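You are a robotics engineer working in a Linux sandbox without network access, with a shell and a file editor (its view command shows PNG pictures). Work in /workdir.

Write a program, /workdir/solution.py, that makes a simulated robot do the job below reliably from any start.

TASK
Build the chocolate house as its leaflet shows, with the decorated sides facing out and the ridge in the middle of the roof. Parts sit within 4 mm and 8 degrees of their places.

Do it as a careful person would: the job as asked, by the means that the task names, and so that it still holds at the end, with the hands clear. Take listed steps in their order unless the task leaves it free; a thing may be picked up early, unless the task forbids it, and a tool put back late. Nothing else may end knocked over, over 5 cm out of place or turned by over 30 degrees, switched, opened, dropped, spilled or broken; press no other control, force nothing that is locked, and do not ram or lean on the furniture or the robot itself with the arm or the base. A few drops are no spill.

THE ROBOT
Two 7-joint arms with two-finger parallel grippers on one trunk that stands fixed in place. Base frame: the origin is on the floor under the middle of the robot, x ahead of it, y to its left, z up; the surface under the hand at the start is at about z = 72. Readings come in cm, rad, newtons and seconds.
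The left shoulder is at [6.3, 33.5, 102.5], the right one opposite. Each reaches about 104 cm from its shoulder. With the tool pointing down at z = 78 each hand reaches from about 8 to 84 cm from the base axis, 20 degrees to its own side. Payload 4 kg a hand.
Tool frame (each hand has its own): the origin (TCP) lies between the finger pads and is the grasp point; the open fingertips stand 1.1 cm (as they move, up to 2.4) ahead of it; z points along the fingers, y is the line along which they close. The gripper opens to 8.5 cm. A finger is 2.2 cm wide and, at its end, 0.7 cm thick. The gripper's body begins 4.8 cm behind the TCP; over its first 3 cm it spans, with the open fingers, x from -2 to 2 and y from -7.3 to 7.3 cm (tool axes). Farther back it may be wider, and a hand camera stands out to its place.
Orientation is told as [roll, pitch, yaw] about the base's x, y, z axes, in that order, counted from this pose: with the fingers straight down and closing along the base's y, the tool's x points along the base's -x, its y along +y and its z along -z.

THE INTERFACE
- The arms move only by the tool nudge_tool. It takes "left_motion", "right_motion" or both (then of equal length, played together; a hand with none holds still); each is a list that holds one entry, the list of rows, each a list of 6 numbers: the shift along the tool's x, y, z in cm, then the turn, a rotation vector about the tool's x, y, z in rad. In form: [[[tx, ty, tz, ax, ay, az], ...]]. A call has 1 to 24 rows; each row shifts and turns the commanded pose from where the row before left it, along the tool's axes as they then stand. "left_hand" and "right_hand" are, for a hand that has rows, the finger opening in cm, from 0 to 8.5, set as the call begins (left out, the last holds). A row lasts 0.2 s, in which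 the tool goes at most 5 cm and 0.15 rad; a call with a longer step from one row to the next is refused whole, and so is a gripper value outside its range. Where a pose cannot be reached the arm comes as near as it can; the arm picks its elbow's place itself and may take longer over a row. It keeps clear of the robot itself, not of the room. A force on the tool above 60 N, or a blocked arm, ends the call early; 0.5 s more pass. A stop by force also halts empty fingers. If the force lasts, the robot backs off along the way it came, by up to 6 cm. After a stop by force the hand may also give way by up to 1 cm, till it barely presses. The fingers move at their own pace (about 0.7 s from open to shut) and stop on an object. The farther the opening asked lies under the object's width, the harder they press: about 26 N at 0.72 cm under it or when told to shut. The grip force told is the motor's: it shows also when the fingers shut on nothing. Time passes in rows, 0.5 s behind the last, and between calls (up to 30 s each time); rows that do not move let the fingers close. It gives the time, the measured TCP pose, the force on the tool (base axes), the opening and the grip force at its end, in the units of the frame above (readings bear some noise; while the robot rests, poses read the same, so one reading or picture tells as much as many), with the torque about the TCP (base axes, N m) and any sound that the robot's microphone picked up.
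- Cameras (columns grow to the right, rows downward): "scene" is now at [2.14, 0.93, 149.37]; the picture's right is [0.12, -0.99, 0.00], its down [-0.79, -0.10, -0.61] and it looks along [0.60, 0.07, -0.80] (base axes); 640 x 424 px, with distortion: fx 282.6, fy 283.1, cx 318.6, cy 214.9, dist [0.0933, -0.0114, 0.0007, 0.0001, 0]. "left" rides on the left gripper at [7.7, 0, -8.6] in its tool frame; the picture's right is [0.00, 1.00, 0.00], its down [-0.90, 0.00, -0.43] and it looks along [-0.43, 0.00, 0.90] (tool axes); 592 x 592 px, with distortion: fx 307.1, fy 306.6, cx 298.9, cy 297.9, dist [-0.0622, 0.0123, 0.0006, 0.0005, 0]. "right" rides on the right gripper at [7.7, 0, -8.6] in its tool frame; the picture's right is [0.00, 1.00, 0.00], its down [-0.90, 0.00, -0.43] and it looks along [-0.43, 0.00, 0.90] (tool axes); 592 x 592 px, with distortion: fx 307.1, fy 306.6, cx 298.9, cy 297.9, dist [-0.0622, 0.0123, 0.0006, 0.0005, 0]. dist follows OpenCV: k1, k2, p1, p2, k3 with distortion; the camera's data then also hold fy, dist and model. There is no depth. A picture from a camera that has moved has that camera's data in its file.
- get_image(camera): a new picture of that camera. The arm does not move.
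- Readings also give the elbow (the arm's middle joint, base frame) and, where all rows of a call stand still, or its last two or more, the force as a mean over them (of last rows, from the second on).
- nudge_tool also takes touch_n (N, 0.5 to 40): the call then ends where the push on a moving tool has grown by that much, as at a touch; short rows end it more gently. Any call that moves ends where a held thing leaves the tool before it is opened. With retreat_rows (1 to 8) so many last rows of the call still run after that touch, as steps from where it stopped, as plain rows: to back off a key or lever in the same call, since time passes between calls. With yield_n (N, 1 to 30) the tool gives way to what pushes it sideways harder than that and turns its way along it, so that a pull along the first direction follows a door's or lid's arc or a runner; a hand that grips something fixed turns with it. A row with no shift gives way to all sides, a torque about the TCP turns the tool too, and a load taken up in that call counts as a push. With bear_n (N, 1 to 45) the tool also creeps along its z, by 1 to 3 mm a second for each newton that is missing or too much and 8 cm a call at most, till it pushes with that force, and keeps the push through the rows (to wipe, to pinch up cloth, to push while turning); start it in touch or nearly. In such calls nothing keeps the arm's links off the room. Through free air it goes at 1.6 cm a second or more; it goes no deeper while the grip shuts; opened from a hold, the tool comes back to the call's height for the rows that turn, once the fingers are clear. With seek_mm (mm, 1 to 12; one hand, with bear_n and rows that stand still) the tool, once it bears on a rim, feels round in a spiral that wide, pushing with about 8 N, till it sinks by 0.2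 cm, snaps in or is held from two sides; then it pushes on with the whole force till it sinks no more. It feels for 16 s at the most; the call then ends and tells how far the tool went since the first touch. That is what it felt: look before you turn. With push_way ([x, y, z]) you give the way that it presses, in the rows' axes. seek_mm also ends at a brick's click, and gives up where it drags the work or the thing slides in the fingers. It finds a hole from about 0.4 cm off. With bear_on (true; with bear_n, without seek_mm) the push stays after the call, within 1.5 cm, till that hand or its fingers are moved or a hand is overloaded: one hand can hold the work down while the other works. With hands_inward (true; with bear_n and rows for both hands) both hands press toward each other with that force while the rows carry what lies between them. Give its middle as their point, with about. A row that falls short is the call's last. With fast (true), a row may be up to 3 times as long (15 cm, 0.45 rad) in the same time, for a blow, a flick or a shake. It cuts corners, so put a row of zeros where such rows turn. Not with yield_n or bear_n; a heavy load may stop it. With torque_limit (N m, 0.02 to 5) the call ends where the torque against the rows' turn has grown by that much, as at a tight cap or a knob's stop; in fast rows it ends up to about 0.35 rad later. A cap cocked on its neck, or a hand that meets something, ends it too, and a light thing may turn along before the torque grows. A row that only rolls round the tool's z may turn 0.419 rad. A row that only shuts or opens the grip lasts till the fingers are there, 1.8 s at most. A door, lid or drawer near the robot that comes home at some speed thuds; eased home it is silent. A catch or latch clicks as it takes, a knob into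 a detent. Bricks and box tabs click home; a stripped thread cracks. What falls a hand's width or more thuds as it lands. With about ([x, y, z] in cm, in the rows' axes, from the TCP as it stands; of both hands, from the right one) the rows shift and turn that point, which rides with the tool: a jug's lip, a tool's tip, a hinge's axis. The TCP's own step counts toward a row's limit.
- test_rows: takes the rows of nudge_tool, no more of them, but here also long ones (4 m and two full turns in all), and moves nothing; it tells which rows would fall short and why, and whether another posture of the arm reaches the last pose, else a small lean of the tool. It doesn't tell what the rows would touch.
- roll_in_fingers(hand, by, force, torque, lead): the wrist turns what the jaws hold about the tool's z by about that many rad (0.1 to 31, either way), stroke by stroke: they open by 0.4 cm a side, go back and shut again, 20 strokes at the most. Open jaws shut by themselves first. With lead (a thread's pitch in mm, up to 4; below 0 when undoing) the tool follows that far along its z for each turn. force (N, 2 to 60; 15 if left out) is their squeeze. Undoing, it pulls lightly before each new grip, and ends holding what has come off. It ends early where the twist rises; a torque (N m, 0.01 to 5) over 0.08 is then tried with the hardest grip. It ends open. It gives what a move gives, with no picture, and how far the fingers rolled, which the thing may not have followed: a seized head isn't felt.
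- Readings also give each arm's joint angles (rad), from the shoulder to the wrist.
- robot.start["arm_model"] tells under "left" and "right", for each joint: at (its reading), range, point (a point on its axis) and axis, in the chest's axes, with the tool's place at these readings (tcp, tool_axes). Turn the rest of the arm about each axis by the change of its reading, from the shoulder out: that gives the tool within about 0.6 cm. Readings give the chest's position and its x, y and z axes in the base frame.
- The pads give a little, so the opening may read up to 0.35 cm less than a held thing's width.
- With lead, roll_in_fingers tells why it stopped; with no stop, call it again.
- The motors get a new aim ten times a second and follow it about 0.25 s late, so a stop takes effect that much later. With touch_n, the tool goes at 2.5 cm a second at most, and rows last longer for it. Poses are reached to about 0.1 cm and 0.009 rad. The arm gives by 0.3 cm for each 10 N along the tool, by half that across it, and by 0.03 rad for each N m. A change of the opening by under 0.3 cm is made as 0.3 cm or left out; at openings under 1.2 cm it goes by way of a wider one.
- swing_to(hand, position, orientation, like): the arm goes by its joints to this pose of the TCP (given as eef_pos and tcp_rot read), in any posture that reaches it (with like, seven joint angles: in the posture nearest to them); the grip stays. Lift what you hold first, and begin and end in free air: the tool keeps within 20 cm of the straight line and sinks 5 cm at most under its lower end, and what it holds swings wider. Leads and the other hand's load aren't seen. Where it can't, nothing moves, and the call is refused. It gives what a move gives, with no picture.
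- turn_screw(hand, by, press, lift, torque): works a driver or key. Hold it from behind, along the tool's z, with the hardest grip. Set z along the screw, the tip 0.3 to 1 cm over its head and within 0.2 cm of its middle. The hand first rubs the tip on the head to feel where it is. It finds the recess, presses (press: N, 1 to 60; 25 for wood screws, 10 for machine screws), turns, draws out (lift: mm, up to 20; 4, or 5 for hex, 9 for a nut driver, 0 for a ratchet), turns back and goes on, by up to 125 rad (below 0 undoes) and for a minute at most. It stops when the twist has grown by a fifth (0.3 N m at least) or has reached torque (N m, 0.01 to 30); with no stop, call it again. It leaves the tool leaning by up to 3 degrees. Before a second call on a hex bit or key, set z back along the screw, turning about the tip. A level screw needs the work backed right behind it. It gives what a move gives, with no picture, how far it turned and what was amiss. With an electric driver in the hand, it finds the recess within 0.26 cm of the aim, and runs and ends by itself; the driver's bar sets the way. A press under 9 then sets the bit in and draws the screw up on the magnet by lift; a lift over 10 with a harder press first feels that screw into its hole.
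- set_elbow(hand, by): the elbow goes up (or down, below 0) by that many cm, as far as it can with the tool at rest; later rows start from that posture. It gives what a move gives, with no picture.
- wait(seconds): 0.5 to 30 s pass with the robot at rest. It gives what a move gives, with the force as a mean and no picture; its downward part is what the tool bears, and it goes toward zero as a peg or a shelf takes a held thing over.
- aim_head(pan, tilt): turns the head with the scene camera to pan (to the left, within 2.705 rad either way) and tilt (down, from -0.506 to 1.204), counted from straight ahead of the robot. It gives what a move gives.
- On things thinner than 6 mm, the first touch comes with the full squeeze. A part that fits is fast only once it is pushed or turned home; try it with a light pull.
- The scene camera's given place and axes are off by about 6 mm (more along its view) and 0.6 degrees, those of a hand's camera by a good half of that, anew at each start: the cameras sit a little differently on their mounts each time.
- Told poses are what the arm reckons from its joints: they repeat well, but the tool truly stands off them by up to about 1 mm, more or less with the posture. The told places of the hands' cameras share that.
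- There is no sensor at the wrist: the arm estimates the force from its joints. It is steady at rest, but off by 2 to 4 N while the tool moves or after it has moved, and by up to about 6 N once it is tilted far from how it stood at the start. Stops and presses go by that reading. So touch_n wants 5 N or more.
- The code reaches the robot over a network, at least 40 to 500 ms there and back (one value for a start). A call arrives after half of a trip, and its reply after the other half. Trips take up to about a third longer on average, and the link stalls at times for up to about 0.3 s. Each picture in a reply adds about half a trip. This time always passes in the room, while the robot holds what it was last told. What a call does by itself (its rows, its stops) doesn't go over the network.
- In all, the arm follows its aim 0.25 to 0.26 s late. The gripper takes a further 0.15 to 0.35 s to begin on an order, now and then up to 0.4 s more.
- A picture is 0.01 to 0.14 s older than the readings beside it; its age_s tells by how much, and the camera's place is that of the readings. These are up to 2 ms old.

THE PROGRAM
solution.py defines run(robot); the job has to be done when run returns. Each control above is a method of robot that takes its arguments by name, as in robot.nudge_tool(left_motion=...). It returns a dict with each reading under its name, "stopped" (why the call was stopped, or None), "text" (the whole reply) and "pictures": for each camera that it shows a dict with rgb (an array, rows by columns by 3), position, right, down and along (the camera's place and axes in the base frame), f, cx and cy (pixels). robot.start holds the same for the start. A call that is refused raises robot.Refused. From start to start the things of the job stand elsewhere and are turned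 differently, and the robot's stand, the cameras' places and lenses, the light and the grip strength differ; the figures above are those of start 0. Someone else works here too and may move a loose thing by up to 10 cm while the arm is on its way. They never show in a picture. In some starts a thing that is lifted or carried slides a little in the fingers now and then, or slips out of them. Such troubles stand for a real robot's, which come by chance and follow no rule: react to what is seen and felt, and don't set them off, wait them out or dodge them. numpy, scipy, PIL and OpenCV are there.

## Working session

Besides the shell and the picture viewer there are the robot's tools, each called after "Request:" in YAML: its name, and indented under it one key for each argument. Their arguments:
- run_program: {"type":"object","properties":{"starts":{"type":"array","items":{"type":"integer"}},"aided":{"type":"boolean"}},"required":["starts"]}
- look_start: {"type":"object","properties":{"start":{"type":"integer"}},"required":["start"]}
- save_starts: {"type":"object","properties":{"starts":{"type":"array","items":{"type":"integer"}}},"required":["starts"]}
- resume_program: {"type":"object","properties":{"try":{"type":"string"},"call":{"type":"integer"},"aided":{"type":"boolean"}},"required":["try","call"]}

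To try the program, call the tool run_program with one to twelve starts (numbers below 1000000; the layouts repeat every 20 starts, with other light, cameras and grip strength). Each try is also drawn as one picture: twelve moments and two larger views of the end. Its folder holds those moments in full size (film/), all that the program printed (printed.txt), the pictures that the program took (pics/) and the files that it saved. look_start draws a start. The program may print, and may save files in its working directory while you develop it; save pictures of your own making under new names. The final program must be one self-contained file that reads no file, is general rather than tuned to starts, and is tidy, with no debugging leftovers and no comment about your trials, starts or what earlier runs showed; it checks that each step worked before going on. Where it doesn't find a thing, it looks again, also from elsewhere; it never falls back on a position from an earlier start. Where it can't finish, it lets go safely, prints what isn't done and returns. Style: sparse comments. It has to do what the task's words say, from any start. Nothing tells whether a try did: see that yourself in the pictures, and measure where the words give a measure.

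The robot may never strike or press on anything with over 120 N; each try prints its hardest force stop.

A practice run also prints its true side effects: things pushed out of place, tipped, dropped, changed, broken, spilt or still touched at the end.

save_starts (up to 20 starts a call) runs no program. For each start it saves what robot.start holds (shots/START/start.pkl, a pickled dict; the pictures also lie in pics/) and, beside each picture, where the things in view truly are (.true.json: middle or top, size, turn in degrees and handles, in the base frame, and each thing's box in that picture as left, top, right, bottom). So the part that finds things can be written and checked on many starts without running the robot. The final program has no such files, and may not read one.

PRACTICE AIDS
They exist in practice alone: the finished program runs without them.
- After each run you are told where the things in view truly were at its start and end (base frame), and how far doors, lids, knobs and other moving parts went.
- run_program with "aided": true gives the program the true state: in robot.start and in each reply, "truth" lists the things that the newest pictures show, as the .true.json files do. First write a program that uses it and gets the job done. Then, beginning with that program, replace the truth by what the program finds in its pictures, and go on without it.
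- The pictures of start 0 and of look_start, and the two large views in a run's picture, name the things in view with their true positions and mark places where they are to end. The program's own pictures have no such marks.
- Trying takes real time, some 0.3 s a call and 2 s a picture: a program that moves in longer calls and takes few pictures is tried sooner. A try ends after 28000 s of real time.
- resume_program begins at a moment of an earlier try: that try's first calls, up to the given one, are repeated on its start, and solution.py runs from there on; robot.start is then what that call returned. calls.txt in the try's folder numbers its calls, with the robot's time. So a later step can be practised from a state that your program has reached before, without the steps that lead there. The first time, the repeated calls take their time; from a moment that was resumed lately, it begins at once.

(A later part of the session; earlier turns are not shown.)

```bash
cd /workdir && cat src/b_vision.py
```

```text
# ---------------------------------------------------------------- seeing

# The colours of each material where it faces up and where it stands upright or lies in shadow.
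LIT, SHADED = np.array([
    [(200, 155, 68), (135, 98, 28)], [(52, 29, 15), (38, 18, 2)], [(125, 78, 42), (70, 36, 2)],
    [(128, 80, 45), (68, 36, 2)], [(50, 26, 5), (35, 18, 2)], [(195, 160, 55), (125, 95, 15)],
    [(168, 137, 98), (105, 70, 16)], [(222, 214, 188), (105, 88, 55)], [(88, 113, 20), (62, 72, 8)],
    [(205, 115, 130), (110, 40, 35)], [(215, 185, 105), (125, 97, 40)], [(205, 202, 192), (150, 143, 125)],
    [(18, 16, 12), (22, 17, 8)], [(100, 100, 100), (100, 100, 100)]], float).swapaxes(0, 1)
GAMMA = 1.3


def shaded(material, normal):
    return SHADED[material] + (LIT - SHADED)[material] * np.clip(normal[..., 2:], 0, 1)


class Picture:
    """A picture with its camera, and the robot's (shape, pose) bodies as they stood for it.
    Mount and slack are the corrections of the camera's told pose."""

    def __init__(self, data, mount=None, bodies=()):
        self.bodies = bodies
        self.rgb = np.asarray(data["rgb"], np.float32)
        self.focal = np.array([data["f"], data.get("fy", data["f"])])
        self.centre = np.array([data["cx"], data["cy"]])
        self.dist = np.array(data.get("dist", [0] * 5), float)
        axes = Rot.from_matrix(np.array([data["right"], data["down"], data["along"]]).T).as_matrix()
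        self.told = frame(axes, data["position"])
        self.mount = mount or Thing("mount", np.eye(4))
        self.slack = Thing("slack", np.eye(4))

    @property
    def pose(self):
        return self.told @ self.mount.local @ self.slack.local

    def project(self, P):
        T = self.pose
        C = (P - T[:3, 3]) @ T[:3, :3]
        x, y = np.moveaxis(np.clip(C[..., :2] / np.maximum(C[..., 2:], 1e-3), -1.6, 1.6), -1, 0)
        k1, k2, p1, p2, k3 = self.dist
        r = x * x + y * y
        g = 1 + r * (k1 + r * (k2 + r * k3))
        return np.stack([x * g + 2 * p1 * x * y + p2 * (r + 2 * x * x),
                         y * g + p1 * (r + 2 * y * y) + 2 * p2 * x * y], -1) * self.focal + self.centre

    def rays(self, pixels):
        xy = cv2.undistortPoints(((pixels - self.centre) / self.focal).reshape(-1, 1, 2), np.eye(3), self.dist)[:, 0]
        return unit(np.c_[xy, np.ones(len(xy))] @ self.pose[:3, :3].T)

    def meets(self, scene, rays):
        return trace([*((t.shape, t.pose) for t in scene), *self.bodies], self.pose[:3, 3], rays)

    def shows(self, pixels, margin=3):
        return ((pixels > margin) & (pixels < np.array(self.rgb.shape[1::-1]) - 1 - margin)).all(-1)

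    def sample(self, pixels):
        return cv2.remap(self.rgb, pixels.astype(np.float32), None, cv2.INTER_CUBIC, borderMode=cv2.BORDER_REPLICATE)


class Edges:
    """The points of the things' outlines that a picture should show, and how well each offset across them fits."""

    STEP = 0.25

    def __init__(self, picture, things, scene):
        self.picture, self.things = picture, things
        self.local = np.vstack([t.shape.points for t in things])
        self.which = np.repeat(np.arange(len(things)), [len(t.shape.points) for t in things])
        P = self.points()
        pixels = picture.project(P)
        along = picture.project(P + 0.01 * np.vstack([t.shape.tangents @ t.pose[:3, :3].T for t in things])) - pixels
        eye = picture.pose[:3, 3]
        distance = norm(P - eye, axis=1)
        self.normal = unit(along)[:, ::-1] * (1, -1)
        keep = picture.shows(pixels, 5) & (norm(along, axis=1) * distance > 0.003 * picture.focal[0])
        keep[0] |= not keep.any()
        pixels, distance = pixels[keep], distance[keep]
        self.select(keep)
        probes = pixels + np.array([-1.0, 1.0, -5.0, 5.0])[:, None, None] * self.normal
        index, depth, material, normal = (a.reshape(4, -1, *a.shape[1:]) for a in picture.meets(scene, picture.rays(probes)))
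        own = np.array([scene.index(t) for t in things])[self.which]
        on_edge = ((index[:2] == own) & (abs(depth[:2] - distance) < 0.15 + 0.012 * distance)).any(0)
        colour = shaded(material, normal)
        contrast = colour[1] - colour[0]
        keep = (on_edge & (depth[:2].min(0) > distance - 0.3 - 0.02 * distance) & (material < ROBOT).all(0)
                & (material[0] != material[1]) & picture.shows(pixels, 5))
        self.select(keep)
        self.pixels, self.contrast = pixels[keep], unit(contrast[keep])

    def select(self, keep):
        self.local, self.which, self.normal = self.local[keep], self.which[keep], self.normal[keep]

    def points(self):
        T = np.array([t.pose for t in self.things])[self.which]
        return np.einsum("nij,nj->ni", T[:, :3, :3], self.local) + T[:, :3, 3]

    def offsets(self):
        return ((self.picture.project(self.points()) - self.pixels) * self.normal).sum(1)

    def strength(self, reach):
        """The colour step per pixel at the offsets -reach..reach, counted as far as it goes the expected way."""
        if not len(self.pixels):
            return np.zeros((0, round(2 * reach / self.STEP) + 1))
        s = np.arange(-reach - 2, reach + 2.01, self.STEP)
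        line = self.pixels[:, None] + s[:, None] * self.normal[:, None]
        side = self.normal[:, None, ::-1] * (1, -1)
        profile = sum(self.picture.sample(line + k * side) for k in (-1, 0, 1)) / 3
        light = (np.maximum(profile, 0) / 255) ** GAMMA
        step = gaussian_filter1d(light, 0.6 / self.STEP, axis=1, order=1)[:, 8:-8] / self.STEP
        agree = (unit(np.gradient(profile, axis=1)[:, 8:-8]) * self.contrast[:, None]).sum(2)
        level = np.maximum(light.mean((1, 2)), 0.003) ** (1 / GAMMA)
        slope = 255 / GAMMA * level ** (1 - GAMMA) / (0.5 + 1.3 * level)
        return norm(step, axis=2) * np.clip(0.6 + 0.6 * agree, 0.1, 1) * slope[:, None]

    def measure(self, reach):
        """The offset of the best edge near each point, and its strength."""
        S = self.strength(reach)
        peak = np.zeros_like(S)
        peak[:, 1:-1] = S[:, 1:-1] * (S[:, 1:-1] >= S[:, :-2]) * (S[:, 1:-1] > S[:, 2:])
        s = np.linspace(-reach, reach, S.shape[1])
        k = (peak / (1 + (1.5 * s / reach) ** 2)).argmax(1).clip(1, len(s) - 2)
        i = np.arange(len(k))
        a, b, c = S[i, k - 1], S[i, k], S[i, k + 1]
        return s[k] + self.STEP * np.clip((a - c) / (2 * (a - 2 * b + c) - 1e-9), -1, 1), peak[i, k]


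def spread(xyz, degrees):
    return np.r_[np.broadcast_to(xyz, 3), np.radians(np.broadcast_to(degrees, 3))] + 1e-6


def fit(pictures, things, scene, free, search=None, reaches=(5, 3, 2, 2)):
    """Moves the free nodes (node: spread of its pose) till the things' edges lie on those in the pictures.
    Returns, for each thing, the share of its edge points that were found, and their number."""
    nodes, start = list(free), [n.local for n in free]
    sigma = np.concatenate([free[n] for n in nodes])

    def set_to(x):
        for k, node in enumerate(nodes):
            node.local = start[k] @ twist((x * sigma)[6 * k:6 * k + 6])

    def linearise(x):
        set_to(x)
        edges = [Edges(p, things, scene) for p in pictures]
        J = np.zeros((sum(len(e.pixels) for e in edges), len(x)))
        for k in np.nonzero(sigma > 2e-6)[0]:
            set_to(x + 0.01 * np.eye(len(x))[k])
            J[:, k] = np.concatenate([e.offsets() for e in edges]) / 0.01
        set_to(x)
        return edges, J

    x = np.zeros(len(sigma))
    if search:
        edges, J = linearise(x)
        x = coarse_search(edges, J, np.repeat([n in search for n in nodes], 6))
    for reach in reaches:
        edges, J = linearise(x)
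        offset, strength = (np.concatenate(a) for a in zip(*[e.measure(reach) for e in edges]))
        trust = np.clip((strength - 2) / 10, 0, 1) / 0.6 ** 2
        step = np.zeros(len(x))
        for scale in (reach / 2, reach / 3, reach / 4, reach / 4, reach / 5):
            w = trust / (1 + ((offset - J @ step) / scale) ** 2) ** 2
            step = np.linalg.solve((J.T * w) @ J + np.eye(len(x)), (J.T * w) @ offset - x)
        x = x + step
    set_to(x)
    found = (abs(offset - J @ step) < 1.0) & (strength > 3)
    which = np.concatenate([e.which for e in edges])
    return {t: (found[which == k].sum(), (which == k).sum()) for k, t in enumerate(things)}


def share(found):
    hits, total = np.sum(list(found.values()), 0)
    return hits / (total + 8)


def agreement(pictures, part, scene, expected):
    """How well the pictures bear out the part's pose, from 0 to 1. Half of it is the share of its edge points found,
    out of at least so many, half the share of those that tell about the motion that is borne out least."""
    rows, found = [], []
    for picture in pictures:
        edges = Edges(picture, [part], scene)
        P = edges.points()
        slope = np.stack([((picture.project(P + 0.01 * a) - edges.pixels) * edges.normal).sum(1) for a in (X, Y, Z)], 1)
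        allowed = np.clip(8 * norm(slope, axis=1), 1, 2)
        rows.append(10 * np.c_[slope, np.cross(P - part.middle, slope) / 3] / allowed[:, None])
        offset, strength = edges.measure(3)
        found.append((abs(offset) < allowed) & (strength > 3))
    J, found = np.vstack(rows), np.concatenate(found)
    weakest = eigh((J.T * found) @ J + 1.2 * np.eye(6), J.T @ J + 2 * np.eye(6), eigvals_only=True)[0]
    return ((found.sum() + 5) / (max(len(found), expected) + 10) + weakest) / 2


def refit(pictures, part, node, scene, close, wide):
    """Fits the part by moving the node that carries it: within the close spread, unless a search within one of the
    wide ones agrees clearly better, in edges and in colours. Returns the agreement."""
    slacks = {p.slack: spread(0.07, 0) for p in pictures[1:]}
    start, best, views = {n: n.local for n in (node, *slacks)}, None, []
    expected = 0.9 * sum(len(Edges(p, [part], scene).pixels) for p in pictures)
    afar = [(shift(x, 0, z), wide[0]) for z in (1.0, 2.0, 0, -1.0) for x in (0, -1.0, 1.0) if x or z]
    for k, (offset, reach) in enumerate([(np.eye(4), reach) for reach in (close, *wide)] + afar):
        if k and best[1] > (0.78 if k <= len(wide) else 0.55):
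            break
        node.local = node.local @ offset
        if k:
            fit(pictures, [part], scene, {node: reach}, [node], (5,))
        fit(pictures, [part], scene, {node: np.maximum(close, reach / 3), **slacks}, None, (3, 2, 2))
        agrees = agreement(pictures, part, scene, expected)
        value = agrees - (k > 0) * max(0.08, 0.5 - expected / 60) - 0.08 * (k > len(wide))
        if not k:
            nearest = part.pose
        elif value > best[0] - 0.1 and not near(part.pose, nearest, 0.1, 1.5):
            views = views or [Colours(p, [t for t in scene if t is not part]) for p in pictures]
            new, old = (rating(views, [(part.shape, np.eye(4))], T) for T in (part.pose, nearest))
            value += np.clip((new - old) / (max(abs(new), abs(old)) + 1), -1, 0.15)
        if not k or value > best[0]:
            best = value, agrees, node.local
        for n in start:
            n.local = start[n]
    node.local = best[2]
    return best[1]


def coarse_search(edges, J, active):
    """The linearised pose change, within about three spreads, that puts most points on edges."""
    if not len(J):
        return np.zeros(J.shape[1])
    reach = int(np.clip(3 * np.percentile(norm(J[:, active], axis=1), 90), 6, 60))
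    S = np.vstack([e.strength(reach) for e in edges])
    pick = np.linspace(0, len(J) - 1, min(len(J), 400)).astype(int)
    S, J = (S / (S + 10))[pick], J[pick]
    rng = np.random.default_rng(0)
    tries, width, blur = np.zeros((1, J.shape[1])), 1.4, reach / 10
    for count in (4000, 1500, 1500, 1000, 1000, 600):
        field = gaussian_filter1d(S, max(blur, 0.7) / Edges.STEP, axis=1)
        field = np.pad(field - field.mean(1, keepdims=True), ((0, 0), (1, 1)))
        tries = np.vstack([tries, tries[rng.integers(len(tries), size=count)]
                           + rng.normal(size=(count, J.shape[1])) * width * active])
        k = np.rint((tries @ J.T + reach) / Edges.STEP + 1).astype(int).clip(0, field.shape[1] - 1)
        score = field[np.arange(len(J)), k].mean(1) - 0.001 * (tries ** 2).sum(1)
        tries = tries[np.argsort(-score)[:max(5, count // 100)]]
        width, blur = min(width * 0.55, 0.4), blur * 0.6
    return tries[0]


def grooves_in_front(pictures, slab, scene):
    """Whether the pictures show the slab's grooves on its model's front, and a smooth middle on its back."""
    x, z = np.meshgrid(np.add.outer((-2, 0, 2), np.linspace(-0.7, 0.7, 15)), np.linspace(0, 5.3, 18))
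    vote = 0
    for picture in pictures:
        eye = picture.pose[:3, 3]
        facing = unit(apply(inv(slab.pose), eye) - slab.shape.centre)[1]
        P = apply(slab.pose, np.stack([x, np.full_like(x, 0.3 * np.sign(facing)), z], -1))
        pixels = picture.project(P)
        seen = (picture.meets(scene, picture.rays(pixels))[0].reshape(x.shape) == scene.index(slab)) & picture.shows(pixels)
        light = np.log(picture.sample(pixels).clip(0).mean(2) + 15).reshape(18, 3, 15)
        dips = light - np.linspace(light[..., 0], light[..., -1], 15, axis=-1)
        for k, rows in enumerate(seen.reshape(18, 3, 15).all(2).T):
            if rows.sum() > 3:
                vote -= facing * rows.mean() * np.clip(np.log(np.ptp(np.median(dips[rows, k], 0)) / 0.09 + 1e-6), -1, 1)
    return vote >= 0


def tone(rgb):
    """Brightness and two hues of the colours, in units of their usual scatter."""
    r, g, b = np.moveaxis(np.log(np.maximum(rgb, 0) + 20), -1, 0)
    return np.stack([(r + g) / 0.36, (r - g) / 0.045, (g - b) / 0.17], -1)


def likelihood(tones, material, normal):
    """How likely the tones are for the material, which may lie in shadow, mirror the lamps or be too dark for the camera."""
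    shadow, total = 0.3 * (tone(LIT) - tone(SHADED))[material], 0
    stretch = 1 + (shadow ** 2).sum(-1)
    for weight, gloss in ((0.04, 0), (0.015, 0.012), (0.01, 0.04), (0.012, -0.002)):
        off = tones - tone(255 * ((shaded(material, normal) / 255) ** 2.2 + gloss).clip(0) ** (1 / 2.2))
        total = total + weight / (1 + ((off ** 2).sum(-1) - (off * shadow).sum(-1) ** 2 / stretch) / 5) ** 4
    return total / np.sqrt(stretch)


class Colours:
    """Tells how much better a picture's colours fit the scene with one more thing in it."""

    def __init__(self, picture, scene):
        self.picture, self.eye = picture, picture.pose[:3, 3]
        rgb = cv2.GaussianBlur(picture.rgb, (0, 0), 0.7)
        rows, columns = np.indices(rgb.shape[:2])
        grid = np.stack([columns, rows], -1)[::3, ::3] + 1.0
        _, self.depth, material, normal = (a.reshape(*grid.shape[:2], *a.shape[1:])[rows // 3, columns // 3]
                                           for a in picture.meets(scene, picture.rays(grid)))
        table = (material == TABLE) & (norm((tone(rgb) - tone(LIT[TABLE])) / (3.5, 2, 2), axis=-1) < 1)
        if table.sum() > 200:
            rgb = rgb * (LIT[TABLE] / np.median(rgb[table], 0))[[0, 1, 1]]
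        self.tones = tone(rgb)
        cells = tuple(np.moveaxis((self.tones - self.tones.min((0, 1))).astype(int), -1, 0))
        counts = np.zeros([c.max() + 1 for c in cells])
        np.add.at(counts, cells, 1 / rows.size)
        glare = (material == TABLE) * np.clip((rgb[..., 1] - 195) / 30, 0, 1)
        self.plain = (0.3 * gaussian_filter(counts, 0.7)[cells] + 0.0005 + 0.02 * glare + 0.015 * (material == PAPER)
                      + 0.7 * likelihood(self.tones, material, normal) * (material < ROBOT))
        self.gains, self.known = np.zeros((len(LIT), 3, *rows.shape), np.float32), set()

    def scorer(self, bodies, pose, count):
        """A function that rates poses, near the given one, of the (shape, local pose) bodies."""
        corners = np.vstack([apply(pose @ T, shape.corners) for shape, T in bodies]) - self.eye
        ahead = unit(corners.mean(0))
        axes = np.linalg.svd(corners - np.outer(corners @ ahead, ahead), False)[2][:2]
        flat = corners @ axes.T / np.maximum(corners @ ahead, 3)[:, None]
        cell = np.sqrt(np.ptp(flat, axis=0).prod() / count)
        grid = np.stack(np.meshgrid(*(np.arange(a + cell / 2, b + cell / 2, cell) for a, b in zip(flat.min(0), flat.max(0)))), -1)
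        rays = unit(ahead + grid.reshape(-1, 2) @ axes)
        hits = trace([(shape, pose @ T) for shape, T in bodies], self.eye, rays)
        rays, _, depth, material, normal = (a[hits[0] >= 0] for a in (rays, *hits))
        points, facing = apply(inv(pose), self.eye + rays * depth[:, None]), normal @ pose[:3, :3]
        area = (cell * depth) ** 2 / np.maximum(0.15, -(rays * normal).sum(1))
        for kind, up in product(set(material) - self.known, range(3)):
            self.gains[kind, up] = np.log(0.12 + 0.88 * likelihood(self.tones, kind, up / 2 * Z) / self.plain).clip(None, 2.5)
        self.known.update(material)

        def score(poses):
            turned = poses[:, :3, :3].transpose(0, 2, 1)
            P, N = points @ turned + poses[:, None, :3, 3], facing @ turned
            pixels, distance = self.picture.project(P), norm(P - self.eye, axis=2)
            shown = self.picture.shows(pixels, 0)
            at = tuple(np.moveaxis(np.rint(pixels * shown[..., None]).astype(int)[..., ::-1], -1, 0))
            weight = area * np.maximum(0, ((self.eye - P) * N).sum(2)) / distance * (shown & (distance < self.depth[at] + 0.6))
            gain = self.gains[(material, np.rint(2 * N[..., 2].clip(0, 1)).astype(int), *at)]
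            return (weight * gain * ((self.eye[2] - TABLE_Z) / distance) ** 2).sum(1)

        return score


def rating(views, bodies, pose):
    return sum(view.scorer(bodies, pose, 2500)(pose[None])[0] for view in views)


def scan(views, bodies, groups, sway):
    """The poses at which the bodies best explain the colours, with their scores. The search begins with the groups
    of like-turned poses and then lets the best of them sway by about so much."""
    def rate(pose, count):
        scorers = [view.scorer(bodies, pose, count) for view in views]
        return lambda poses: sum(score(poses) for score in scorers)

    found = []
    for poses in groups:
        scores = rate(poses[len(poses) // 2], 120)(poses)
        found += [(scores[k], poses[k]) for k in np.argsort(-scores)[:12]]
    centre, best, rng = bodies[0][0].centre, [], np.random.default_rng(0)
    for _, T in sorted(found, key=lambda f: -f[0]):
        if len(best) < 10 and not any(near(T @ shift(*centre), B @ shift(*centre), 4, 40) for B in best):
            best.append(T)
    found = []
    for T in best:
        for count, width in ((300, 1), (300, 0.7), (800, 0.4), (1500, 0.2)):
            score = rate(T, count)
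            for _ in range(3):
                pivot = shift(*apply(T, centre))
                tries = np.array([T] + [pivot @ twist(v) @ inv(pivot) @ T for v in rng.normal(size=(40, 6)) * sway * width])
                scores = score(tries)
                T = tries[scores.argmax()]
        found.append((scores.max(), T))
    return sorted(found, key=lambda f: -f[0])
```

```bash
cd /workdir && cat src/a_geom.py; cat src/z_dev.py
```

```text
"""Builds the chocolate house: finds the parts by fitting their models to the camera pictures,
plans a grip and a way for each, and sets it into its place. Lengths are in cm."""
from collections import Counter
from contextlib import suppress
from copy import copy
from functools import lru_cache
from itertools import islice, product

import cv2
import numpy as np
from numpy.linalg import inv, norm
from scipy.linalg import eigh
from scipy.ndimage import gaussian_filter, gaussian_filter1d
from scipy.optimize import least_squares
from scipy.spatial import ConvexHull
from scipy.spatial.transform import Rotation as Rot

TABLE_Z = 72.0
TAB, SHOULDER = 0.8, 0.13
X, Y, Z = np.eye(3)
DOWN = np.diag([-1.0, 1.0, -1.0])


class Trouble(Exception):
    """A step did not work and has to be tried anew."""


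class Stuck(Exception):
    """The job cannot be finished."""


# ---------------------------------------------------------------- poses

def shift(x=0.0, y=0.0, z=0.0):
    T = np.eye(4)
    T[:3, 3] = x, y, z
    return T


def frame(R, p=(0, 0, 0)):
    T = shift(*p)
    T[:3, :3] = R
    return T


def turn(axis, degrees):
    return frame(Rot.from_euler(axis, degrees, degrees=True).as_matrix())


def spot(x, y, yaw=0.0, z=0.0):
    return shift(x, y, z) @ turn("z", yaw)


def twist(v):
    return frame(cv2.Rodrigues(np.array(v[3:], float))[0], v[:3])


def untwist(T):
    return np.r_[T[:3, 3], Rot.from_matrix(T[:3, :3]).as_rotvec()]


def apply(T, P):
    return np.asarray(P, float) @ T[:3, :3].T + T[:3, 3]


def undone(poses):
    U = np.zeros_like(poses) + np.eye(4)
    U[..., :3, :3] = poses[..., :3, :3].swapaxes(-1, -2)
    U[..., :3, 3:] = -U[..., :3, :3] @ poses[..., :3, 3:]
    return U


def spread_over(poses, P):
    """The points as they lie at each of the poses."""
    return (P @ poses[:, :3, :3].transpose(0, 2, 1) + poses[:, None, :3, 3]).reshape(-1, 3)


def apart(A, B):
    """Distance and angle (degrees) between two poses."""
    v = untwist(inv(A) @ B)
    return norm(v[:3]), np.degrees(norm(v[3:]))


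def near(A, B, distance, degrees):
    return all(np.less(apart(A, B), (distance, degrees)))


def first(items):
    return items[0]


def unit(V):
    return V / (norm(V, axis=-1, keepdims=True) + 1e-12)


def raised(T, height):
    return shift(z=height) @ T


def between(A, B, count):
    """So many poses on the straight way from A to B, with B as the last."""
    v = untwist(inv(A) @ B)
    return np.array([A @ twist(v * k / count) for k in range(1, count + 1)])


# ---------------------------------------------------------------- models

TABLE, DARK, MILK, BASE, SLOT, GOLD, WOOD, CREAM, GREEN, PINK, WINDOW, PAPER, ROBOT, UNKNOWN = range(14)


class Shape:
    """A union of convex solids, each given as (material, corner points)."""

    def __init__(self, solids, spacing=0.4):
        planes, points, tangents = [], [], []
        for _, V in solids:
            V = np.asarray(V, float)
            hull = ConvexHull(V)
            faces = hull.equations[np.unique(hull.equations.round(4) + 0.0, axis=0, return_index=True)[1]]
            planes.append(faces)
            V = V[hull.vertices]
            on = abs(V @ faces[:, :3].T + faces[:, 3]) < 1e-4
            for i, j in zip(*np.nonzero(np.triu(on.astype(int) @ on.T >= 2, 1))):
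                length = norm(V[j] - V[i])
                if length > 0.25:
                    n = max(1, round(length / spacing))
                    points.append(V[i] + ((np.arange(n) + 0.5) / n)[:, None] * (V[j] - V[i]))
                    tangents.append(np.tile((V[j] - V[i]) / length, (n, 1)))
        self.hulls = [(faces, np.min(V, 0), np.max(V, 0)) for faces, (_, V) in zip(planes, solids)]
        self.materials = np.array([m for m, _ in solids])
        self.planes = np.vstack(planes)
        self.owner = np.repeat(np.arange(len(planes)), [len(p) for p in planes])
        self.starts = np.searchsorted(self.owner, np.arange(len(planes)))
        self.points, self.tangents = np.vstack(points), np.vstack(tangents)
        self.corners = np.vstack([V for _, V in solids])
        self.skin = np.vstack([self.corners, self.points[::2]])
        self.low, self.high = self.corners.min(0), self.corners.max(0)
        self.centre = (self.low + self.high) / 2
        self.radius = norm(self.corners - self.centre, axis=1).max()

    def cast(self, origin, rays):
        """Depth, material and normal where each ray first meets the shape."""
        along = rays @ self.planes[:, :3].T
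        along[along == 0] = 1e-12
        t = -(self.planes[:, :3] @ origin + self.planes[:, 3]) / along
        entering = np.where(along < 0, t, -np.inf)
        enter = np.maximum.reduceat(entering, self.starts, axis=1)
        leave = np.minimum.reduceat(np.where(along > 0, t, np.inf), self.starts, axis=1)
        enter[(enter > leave) | (enter < 0.5)] = np.inf
        solid = enter.argmin(1)
        face = np.where(self.owner == solid[:, None], entering, -np.inf).argmax(1)
        return enter.min(1), self.materials[solid], self.planes[face, :3]

    def distance(self, P, limit):
        """A lower bound of the least distance of the points from the shape, up to limit."""
        P = P[((P > self.low - limit) & (P < self.high + limit)).all(1)]
        for planes, low, high in self.hulls if len(P) else []:
            boxed = np.maximum(low - P, P - high).max(1)
            near = boxed < limit
            if near.any():
                limit = min(limit, np.maximum(boxed[near], (P[near] @ planes[:, :3].T + planes[:, 3]).max(1)).min())
        return limit


def box(material, xs, ys, zs):
    return material, list(product(xs, ys, zs))


def sheet(material, outline, ys=(-0.3, 0.3)):
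    return material, [(x, y, z) for x, z in outline for y in ys]


def mirrored(outline):
    return outline + [(-x, z) for x, z in outline]


def lathe(material, profile, sides=16, x=0.0, y=0.0, squash=1.0):
    angles = np.arange(sides) * 2 * np.pi / sides
    return material, [(x + r * np.cos(a), y + squash * r * np.sin(a), z) for r, z in profile for a in angles]


def slot(x, y, length, width=0.7):
    return box(SLOT, (x - length / 2, x + length / 2), (y - width / 2, y + width / 2), (-0.01, 0.003))


def tab(material, length):
    return material, [(x * (length / 2 - cut), y * (0.3 - cut), z) for x, y in product((-1, 1), repeat=2)
                      for cut, z in ((0.15, -TAB), (0, -0.66), (0, SHOULDER))]


def heart(material, tip, size):
    return sheet(material, [(x * size, tip + z * size) for x, z in mirrored([(1, 1.35), (1, 1.65), (0.6, 1.95)]) + [(0, 0)]],
                 (-0.33, -0.29))


def windows(x, half, zs):
    return [box(WINDOW, (s * x - half, s * x + half), (-0.33, -0.29), zs) for s in (-1, 1)]


# A board's origin is the middle of its top. A part's origin is the middle of the line on which it
# stands; its decorated side faces -y.
HOUSE_Y, APEX, EAVE = 2.0, 9.6, 4.95
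SHAPES = {
    "base": Shape(
        [box(BASE, (-10.3, 10.3), (-8.3, 8.3), (-1.3, 0)), box(GOLD, (-11.3, 11.3), (-9.3, 9.3), (-1.6, -1.3)),
         slot(0, 6.7, 6.1), slot(0, -2.7, 6.1), slot(0, -3.85, 2.1)]
        + [s for k in (-1, 1) for s in (slot(k * 4.2, 2, 0.7, 5.5), slot(k * 8.2, -2.6, 1.3, 1.3),
                                        slot(k * 5.2, -6.9, 4.1))]
        + [lathe(CREAM, [(0.8, 0), (0.8, 0.06)], 12, x, y, 0.67) for x, y in ((0.3, -5), (-0.3, -6.2), (0.3, -7.4))]),
    "wall holder": Shape([box(WOOD, (-6.5, 6.5), (-13, 13), (-1.6, 0)), slot(0, 10.5, 6.1), slot(0, 3.5, 6.1),
                          slot(0, -3.5, 5.5), slot(0, -10.5, 5.5)]),
    "roof holder": Shape([box(WOOD, (-7.5, 7.5), (-14, 14), (-1.6, 0)), slot(0, 11, 12.1), slot(0, 4.5, 12.1),
                          slot(4.8, -1.4, 2.1), slot(-3.2, -1.4, 4.1), slot(-3.2, -6.6, 4.1),
                          slot(5.2, -8.5, 1.3, 1.3), slot(-2.5, -12.2, 1.3, 1.3)]),
    "wall": Shape([sheet(DARK, mirrored([(4.3, SHOULDER), (4.3, 4.9)])), tab(DARK, 5.4)] + windows(2.1, 1.2, (1.42, 3.56))),
    "gable": Shape(
        [sheet(DARK, mirrored([(4.5, SHOULDER), (4.5, 5.1)]) + [(0, APEX)]), tab(DARK, 6.0), heart(PINK, 5.35, 1.08)]
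        + [sheet(DARK, [(k * x, z) for x, z in outline]) for k in (-1, 1) for outline in (
            [(4.5, 3.0), (5.35, 4.25), (4.5, 5.1)], [(5.35, 4.25), (5.85, 4.75), (5.45, 5.15), (EAVE, APEX - EAVE)])]
        + windows(3.0, 0.8, (1.57, 3.73))),
    "door": Shape([sheet(PINK, mirrored([(1.4, SHOULDER)] + [(1.4 * np.cos(a), 2.87 + 1.4 * np.sin(a))
                                                             for a in np.radians([0, 20, 40, 60, 80])])),
                   tab(PINK, 2.0), heart(CREAM, 2.55, 0.56)], 0.3),
    "roof slab": Shape([(MILK, [(k * x, y, z) for k in (-1, 1) for x, y, z in (
        (5.85, -0.3, -0.63), (5.85, -0.3, 5.95), (6, -0.15, -TAB), (6, -0.15, 6.1), (6, 0.15, -TAB), (6, 0.3, -0.65), (6, 0.3, 6.1))])]
                       + [(MILK, [(k * x, y, z) for x, y in ((3.87, 0.3), (4.35, 0.3), (4.0, 0.8), (3.87, 0.8))
                                  for z in (0.9, 4.4)]) for k in (-1, 1)]),
    "ridge": Shape([sheet(CREAM, [(0, 1.55), (0, 2.02), (k * 1.94, 0.08), (k * 1.9, 0), (k * 1.55, 0)], (-6, 6))
                    for k in (-1, 1)]
                   + [sheet(DARK, [(0, 1.9), (k, 1.0), (k, 4.1), (0, 4.1)], (-1, 1)) for k in (-1, 1)]
                   + [box(CREAM, (-1.12, 1.12), (-1.12, 1.12), (4.1, 4.4))]),
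    "tree": Shape([(DARK, [(x * r, y * r, z) for x, y in product((-1, 1), repeat=2)
                           for r, z in ((0.45, -TAB), (0.6, -0.6), (0.6, 0.8))]),
                   lathe(GREEN, [(1.8, 0.7), (1.8, 1.55), (1.25, 2.6)], 20),
                   lathe(GREEN, [(1.45, 2.6), (1.45, 3.4), (0.8, 4.55)]),
                   lathe(GREEN, [(1.05, 4.55), (1.05, 5.12), (0.1, 6.5)])], 0.3),
    "fence": Shape([sheet(CREAM, mirrored([(3.1, SHOULDER), (3.1, 0.84)])), tab(CREAM, 4.0),
                    box(CREAM, (-2.6, 2.6), (-0.2, 0.2), (1.55, 1.9))]
                   + [sheet(CREAM, [(x + u, z) for u, z in mirrored([(0.45, 0.84), (0.45, 2.5)]) + [(0, 3.0)]])
                      for x in (-2.6, -1.3, 0, 1.3, 2.6)]),
    "leaflet": Shape([(PAPER, [(x, y, z) for x in (-21, 21) for y, z in ((-9.65, 0), (-0.1, 26.5), (9.65, 0))])], 1.0),
}
STOCK = {
    "wall holder": [("wall", 0, -10.5), ("wall", 0, -3.5), ("gable", 0, 3.5), ("gable", 0, 10.5)],
    "roof holder": [("roof slab", 0, 4.5), ("roof slab", 0, 11), ("door", 4.8, -1.4), ("fence", -3.2, -1.4),
                    ("fence", -3.2, -6.6), ("tree", 5.2, -8.5), ("tree", -2.5, -12.2)],
}
TAB_LENGTH = {"wall": 5.4, "gable": 6.0, "roof slab": 12.0, "door": 2.0, "fence": 4.0}
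SYMMETRY = {"tree": (0, 90, 180, 270), "fence": (0, 180), "ridge": (0, 180)}

# The steps of the leaflet, with the places of the parts on the base.
ON_ROOF = shift(0, -EAVE, APEX - EAVE) @ turn("x", -45) @ shift(0, -0.3, TAB)
STEPS = [
    ("wall", [spot(4.2, HOUSE_Y, 90), spot(-4.2, HOUSE_Y, -90)]),
    ("gable", [spot(0, 6.7, 180), spot(0, -2.7)]),
    ("door", [spot(0, -3.85)]),
    ("roof slab", [spot(0, HOUSE_Y, yaw) @ ON_ROOF for yaw in (90, -90)]),
    ("ridge", [spot(0, HOUSE_Y, 0, APEX + 0.6 * np.sqrt(2) - 1.5)]),
    ("tree", [spot(8.2, -2.6), spot(-8.2, -2.6)]),
    ("fence", [spot(5.2, -6.9), spot(-5.2, -6.9)]),
]
PLACES = [(name, T) for name, poses in STEPS for T in poses]


def flipped(name, axis):
    """A half turn of a part that keeps its middle plane and the middle of its outline."""
    middle = shift(z=SHAPES[name].centre[2])
    return middle @ turn(axis, 180) @ inv(middle)


def propped(degrees):
    """A slab turned up from the roof by so much, with its lower edge still in the gables' hooks."""
    return shift(0, 0.3, 0.6 * np.sin(np.radians(degrees)) - TAB) @ turn("x", degrees) @ shift(0, -0.3, TAB)


def postures(shape, fallen):
    """Ways in which a thing can be on a flat top, with its middle over the origin."""
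    ups = [up for up in product((-1, 0, 1), repeat=3) if 0 < np.abs(up).sum() < 3] if fallen else [Z]
    turns = [frame(Rot.align_vectors(Z, unit(np.array(up)))[0].as_matrix()) for up in ups]
    return [shift(*-apply(T, shape.centre)[:2], -apply(T, shape.corners)[:, 2].min()) @ T for T in turns]


def fingertip(opening):
    """How far the fingertips stand ahead of the TCP."""
    return np.sqrt(5.715 ** 2 - (opening / 2 - 0.49) ** 2) - 3.2


@lru_cache(maxsize=None)
def gripper(opening):
    y, z = opening / 2, fingertip(opening)
    elbow = (6.0 + 0.08 * opening, -5.4 - 0.26 * opening)
    links = [
        (1.1, [(y, z), (y + 0.7, z), (y, z - 3.75), (y + 0.7, z - 3.75)]),
        (0.75, [(y + 0.7, z - 0.6), (y + 1.3, z - 0.7), (y + 0.7, z - 3.9), (y + 1.5, z - 3.9)]),
        (1.6, [(y + 0.1, z - 3.95), (y + 1.9, z - 3.95), (y + 3.2, z - 5.0), (y + 2.6, z - 6.0), (y + 0.1, z - 5.3)]),
        (1.95, [(y + 0.1, z - 5.0), (y + 1.5, z - 5.0), (0.6, -7.7), (2.0, -8.3)]),
        (1.9, [(y + 2.0, z - 5.6), (y + 3.2, z - 5.0), (elbow[0] + 0.6, elbow[1]), (elbow[0], elbow[1] - 1.0),
               (elbow[0] - 0.8, elbow[1])]),
        (0.6, [(3.0, -8.0), (3.0, -9.5), (elbow[0], elbow[1] - 0.8), (elbow[0] - 1.2, elbow[1] + 1.0)])]
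    solids = [(ROBOT, [(x, k * v, w) for x in (-half, half) for v, w in outline]) for half, outline in links for k in (-1, 1)]
    solids += [lathe(ROBOT, [(2.2, -6.4), (3.9, -8.0), (3.9, -14.5)], 10, squash=1.1),
               box(ROBOT, (-2.0, 2.0), (-2.6, 2.6), (-8.0, -5.2)),
               box(ROBOT, (-6.3, -3.0), (-1.6, 1.6), (-11.5, -6.3)),
               sheet(ROBOT, [(6.2, -9.3), (9.2, -7.9), (10.7, -11.0), (7.6, -12.4), (3.7, -12.6)], (-1.6, 1.6)),
               lathe(ROBOT, [(4.6, -14.5), (4.6, -35.0)], 8),
               box(ROBOT, (0, 8.0), (-5.0, 5.0), (-19.0, -14.0))]
    return Shape(solids, 0.6)


class Thing:
    """Something with a pose relative to what carries it."""

    def __init__(self, name, local, parent=None, shape=None, berth=0.0):
        self.name, self.local, self.parent = name, local, parent
        self.shape = shape or SHAPES.get(name)
        self.berth, self.lost, self.tried = berth, False, []

    @property
    def pose(self):
        return self.local if self.parent is None else self.parent.pose @ self.local

    def set_down(self, pose):
        """The thing lies at the pose from now on, on a spot of the table of its own."""
        self.parent = Thing("spot", spot(*apply(pose, self.shape.centre)[:2], z=TABLE_Z))
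        self.local = inv(self.parent.local) @ pose

    @property
    def loose(self):
        return self.root.name == "spot"

    @property
    def root(self):
        return self if self.parent is None else self.parent.root

    @property
    def middle(self):
        return apply(self.pose, self.shape.centre)

    def rides_on(self, other):
        return self is other or (self.parent is not None and self.parent.rides_on(other))


def trace(bodies, origin, rays):
    """What each ray meets among the (shape, pose) bodies: index, depth, material and normal."""
    depth = np.where(rays[:, 2] < -0.02, (TABLE_Z - origin[2]) / np.minimum(rays[:, 2], -0.02), 1e4)
    material = np.where(depth < 1e4, TABLE, UNKNOWN)
    index, normal = np.full(len(rays), -1), np.tile(Z, (len(rays), 1))
    for k, (shape, T) in enumerate(bodies):
        to = apply(T, shape.centre) - origin
        near = np.nonzero(to @ to - np.maximum(rays @ to, 0) ** 2 < shape.radius ** 2)[0]
        for i in np.array_split(near, len(near) // 4000 + 1) if len(near) else []:
            t, m, n = shape.cast(apply(inv(T), origin), rays[i] @ T[:3, :3])
            hit = t < depth[i]
            i = i[hit]
            depth[i], material[i], index[i], normal[i] = t[hit], m[hit], k, n[hit] @ T[:3, :3].T
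    return index, depth, material, normal


def gap(a, poses, b, B, limit):
    """The least clearance, up to limit, between shape a at any of the poses and shape b at pose B."""
    T = inv(B) @ np.reshape(poses, (-1, 4, 4))
    centres = spread_over(T, a.centre[None])
    T = T[norm(centres - centres.clip(b.low, b.high), axis=1) < a.radius + limit]
    if not len(T):
        return limit
    return min(b.distance(spread_over(T, a.skin), limit), a.distance(spread_over(undone(T), b.skin), limit))


def clearance(bodies, obstacles, limit):
    """The least clearance, up to limit, of the (shape, poses) bodies from the table and the obstacles."""
    for shape, poses in bodies:
        limit = min(limit, spread_over(np.reshape(poses, (-1, 4, 4)), shape.corners)[:, 2].min() - TABLE_Z)
        for thing in obstacles:
            if limit > 0:
                limit = gap(shape, poses, thing.shape, thing.pose, limit + thing.berth) - thing.berth
    return limit

# ---- DEV
import pickle as _pk, time as _tm, traceback as _tb, io as _io
np.set_printoptions(precision=2, suppress=True, linewidth=200)
_D = dict(npic=0, nfit=0, ncall=0, t=0, truth=None, b=None)
_log = open("log.txt", "w")
def LOG(*a):
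    print("[%d %.0fs]" % (_D["ncall"], _D["t"]), *a, file=_log, flush=True)
_CL = ("Shape", "Thing", "Picture", "Arm", "Builder", "Grip", "Seat", "Plan")
def _plain(o, memo):
    if id(o) in memo: return memo[id(o)]
    if isinstance(o, Shape):
        for n, s in SHAPES.items():
            if s is o: return ("@shape", n)
        if hasattr(o, "key"): return ("@gripper", o.key)
    if isinstance(o, _Robot): return None
    if type(o).__name__ in _CL:
        r = memo[id(o)] = {"@": type(o).__name__}
        for k, v in o.__dict__.items():
            r[k] = ("@rgb", o.idx) if k == "rgb" else None if k.startswith("_") else _plain(v, memo)
        return r
    if isinstance(o, dict): return {"@dict": [(_plain(k, memo), _plain(v, memo)) for k, v in o.items()]}
    if isinstance(o, set): return {"@set": [_plain(v, memo) for v in o]}
    if isinstance(o, (list, tuple)): return [_plain(v, memo) for v in o]
    return None if callable(o) else o
_snaps = open("snaps.pkl", "wb")
def SNAP(tag, **k):
    _D["nfit"] += 1
    _pk.dump((_D["nfit"], tag, _plain(dict(k, call=_D["ncall"]), {})), _snaps); _snaps.flush()
    return _D["nfit"]
_g0 = gripper
def gripper(o):
    s = _g0(o); s.key = o; return s
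_pi = Picture.__init__
def _pinit(self, data, *a):
    _pi(self, data, *a); self.idx = _D["npic"]
Picture.__init__ = _pinit
_rng = np.random.default_rng(); _dropped = set(); _said = []
NDROP = 3
_w = np.array([.7, .7, 1, 1, 1.5, 1.3, 1.3, 1, 1.2, 1.2, 1, 1]); DROP_AT = set(_rng.choice(12, NDROP, False, _w / _w.sum()))
MODES = ["hover", "hover", "early"]; MISPLACE = [0.9] * int(NDROP and _rng.random() < .4)
def _maybe_drop(s, n, k):
    b = _D["b"]; arm = next((a for a in b.arms if a.held and a.side + "_motion" in k), None) if n == "nudge_tool" else None
    if not arm or len(b.built) not in DROP_AT: return None
    key = arm.side + "_motion"; rows = k[key][0]; mode = _D.setdefault(("mode", len(b.built)), _rng.choice(MODES))
    if mode == "travel" and (not _D.get("trav") or len(rows) < 6 or "touch_n" in k): return None
    if mode == "hover" and (k.get("touch_n") != 9 or len(rows) < 4): return None
    if mode == "early" and len(rows) < 3: return None
    DROP_AT.discard(len(b.built)); i = int(_rng.integers(1, len(rows)))
    s.r.nudge_tool(**{key: [rows[:i]]}); s.r.nudge_tool(**{key: [rows[i:i + 1 + 2 * (mode == "travel")]], arm.side + "_hand": min(8.5, arm.width + 1.4)})
    if mode != "travel":
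        s.r.nudge_tool(**{key: [[list(arm.pose[2, :3] * 1.5) + [0, 0, 0]] * 3]}); _D["ncall"] += 1
    o = s.r.nudge_tool(**{key: [[[0] * 6] * 4], arm.side + "_hand": 0}); _D["ncall"] += 2
    o["stopped"] = "DEV DROP"; _D["forced"] = 1; print("[%d] DROP" % _D["ncall"], mode, arm.held.name, end="; ")
    return o
def _misplace(s, p):
    if p.part.name == "ridge" and MISPLACE: p.seat.local = p.seat.local @ shift(y=MISPLACE.pop()); print("MISPLACE", end="; ")
class _Robot:
    def __init__(s, r): s.r = r; s.start = r.start; s.Refused = r.Refused
    def __getattr__(s, n):
        def f(**k):
            try: o = _maybe_drop(s, n, k) or getattr(s.r, n)(**k)
            except s.Refused as e:
                LOG("  REFUSED", n, e); raise
            _D["ncall"] += 1; _D["t"] = o.get("time", _D["t"])
            if n == "get_image":
                _D["npic"] += 1
                if "truth" in o: _D["truth"] = o["truth"]; SNAP("truth", idx=_D["npic"], truth=repr(o["truth"]))
            else:
                for arm in _D["b"].arms:
                    h = arm.side
                    if h + "_motion" in k or k.get("hand") == h:
                        e = ""
                        if h + "_motion" in k:
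                            T = arm.pose
                            for r in k[h + "_motion"][0]: T = T @ twist(r)
                            R = Rot.from_euler("xyz", o[h + "_tcp_rot"]).as_matrix() @ DOWN
                            e = "d %s err %s %.1f" % (T[:3, 3] - arm.pose[:3, 3], o[h + "_eef_pos"] - T[:3, 3], apart(T, frame(R))[1])
                        snd = [l for l in o.get("text", "").split("\n") if "sound" in l or "heard" in l]
                        LOG("   ", n[:5], h[0], len(k[h + "_motion"][0]) if h + "_motion" in k else "", np.array(o[h + "_eef_pos"]), e, "q", np.array(o[h + "_joint angles"]), "w", o[h + "_width"], "F", o[h + "_ft_force"], (o["stopped"] or "")[:110], *snd)
            return o
        return f
def _say(a, b):
    if _said[-1:] == [b]: print('.', end='')
    elif 'slipped' in b and _D.pop('forced', 0): pass
    else: print(a, b)
    _said.append(b)
def _wrap(cls, name, pre=None, post=None):
    f = getattr(cls, name) if cls else globals().get(name)
    def g(*a, **k):
        c = pre(*a, **k) if pre else None
        t = _tm.time()
        try: r = f(*a, **k)
        except (Trouble, Stuck) as e:
            if not getattr(e, "seen", 0): e.seen = 1; LOG("TROUBLE in", name, e); _say("[%d] %s:" % (_D["ncall"], name), str(e))
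            raise
        if post: post(c, r, _tm.time() - t, *a, **k)
        return r
    setattr(cls, name, g) if cls else globals().__setitem__(name, g)
def _v(T):
    v = untwist(T); return "%s %s" % (v[:3], np.degrees(v[3:]).round(1))
def _truth(t):
    c = [x for x in _D["truth"] or [] if x["name"].endswith(t.name)]
    if not c: return ""
    x = min(c, key=lambda x: norm(x["centre"] - t.middle))
    return "TRUE off %s yaw %s/%.0f tilt %s/%.0f" % (t.middle - x["centre"], x["yaw"], np.degrees(np.arctan2(t.pose[1, 0], t.pose[0, 0])), x["tilt"], np.degrees(np.arccos(min(1, t.pose[2, 2]))))
def _fit_pre(pictures, things, scene, free, search=None, reaches=(5, 3, 2, 2)):
    return SNAP("fit", pictures=pictures, things=things, scene=scene, free=free, search=search, reaches=reaches), {n: n.local for n in free}
def _fit_post(c, r, dt, pictures, things, scene, free, *a, **k):
    LOG(" fit#%d" % c[0], [p.idx for p in pictures], "%.2f" % share(r), " ".join("%s %d/%d" % (t.name[-5:], *r[t]) for t in things if r[t][1])[:80], "|", "; ".join(n.name[-6:] + " " + _v(inv(c[1][n]) @ n.local) for n in free))
_wrap(None, "fit", _fit_pre, _fit_post)
_wrap(Builder, "__init__", lambda s, r: _D.update(b=s))
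_wrap(Builder, "take", lambda s, p, *a: LOG("TAKE#%d" % SNAP("take", b=s, plan=p), p.part.name, p.arm.side, "cost %.1f" % p.cost, "lean", p.lean, "meet" * bool(p.meeting), "at", p.part.pose[:3, 3], "grip", p.grip.pose[:3, 3], p.grip.pose[:3, 2], p.grip.pose[:3, 1], "q", p.pick_q, "->", p.put_q))
_wrap(Builder, "put", lambda s, p, *a: LOG("PUT#%d" % SNAP("put", b=s, plan=p), p.part.name, p.seat.board.name, p.seat.local[:3, 3], "q", p.put_q, "FACE %.2f" % abs(unit(apply(p.arm.other.pose, p.arm.other.camera[:3, 3]) - p.seat.hover[:3, 3]) @ (p.seat.hover @ inv(p.arm.load[1]))[:3, 1])), lambda c, r, dt, s, p: LOG("DONE", p.part.name, _truth(p.part)))
_wrap(Builder, "put", _misplace)
_wrap(Builder, "post_watcher", None, lambda c, r, dt, s, p: LOG("POSTED", p.watched))
_wrap(Builder, "calibrate", None, lambda c, r, dt, s, arm: LOG("MOUNT", arm.side, _v(arm.mount.local)))
_wrap(Builder, "travel", lambda s, arm, goal, q, *a: _D.update(trav=arm) or LOG("  travel#%d" % SNAP("travel", b=s, arm=arm, goal=goal, q=q, a=a), arm.side, goal[:3, 3], "q", q), lambda *a, **k: _D.update(trav=None))
_wrap(Builder, "watch", None, lambda c, r, dt, s, arm, *a: LOG("  watch %.1fs" % dt, r, (arm.pose @ arm.camera)[:3, 3]))
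_wrap(Builder, "locate", lambda s, t, p, reach: SNAP("locate", b=s, thing=t, pictures=p, reach=reach), lambda c, r, dt, s, t, p, reach: LOG("LOCATE#%d %.1fs" % (c, dt), t.name, "%.2f" % r, t.middle, t.pose[:3, 1], _truth(t)))
_wrap(Builder, "find", None, lambda c, r, dt, s, t: LOG("FOUND", t.name, t.middle, t.pose[:3, 1], t.pose[:3, 2], _truth(t)))
def _hold_post(c, r, dt, s, arm, p):
    LOG(" HOLD#%d" % c[0], "SLID" * r, _v(inv(c[1]) @ arm.held.parent.local), _truth(arm.held))
    if r: print("[%d] slid" % _D["ncall"], arm.held.name, _v(inv(c[1]) @ arm.held.parent.local))
_wrap(Builder, "check_hold", lambda s, arm, p: (SNAP("hold", b=s, arm=arm, pictures=p), arm.held.parent.local), _hold_post)
_wrap(None, "refit", lambda p, part, node, *a: node.local, lambda c, r, dt, p, part, node, *a: LOG(" REFIT %.2f" % r, part.name, "seated" * (node is part), _v(inv(c) @ node.local), _truth(part)))
_wrap(Builder, "check_seated", lambda s, parts, p: LOG("SEATED#%d" % SNAP("seated", b=s, parts=parts, pictures=p)))
_wrap(Builder, "choose", lambda s, p: SNAP("choose", b=s, places=p), lambda c, r, dt, s, p: LOG("CHOOSE#%d %.1fs" % (c, dt)))
_wrap(Builder, "advance"); _wrap(Builder, "review", lambda s: LOG("REVIEW")); _wrap(Builder, "build")
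_run = run
def run(robot):
    t0 = _tm.time(); c0 = _tm.process_time()
    try: _run(_Robot(robot))
    except Exception:
        LOG(_tb.format_exc()); print(_tb.format_exc()[-600:])
    print("DEV built %d calls %d pics %d sim %.0fs real %.0fs cpu %.0fs" % (len(_D["b"].built), _D["ncall"], _D["npic"], _D["t"], _tm.time() - t0, _tm.process_time() - c0))
```

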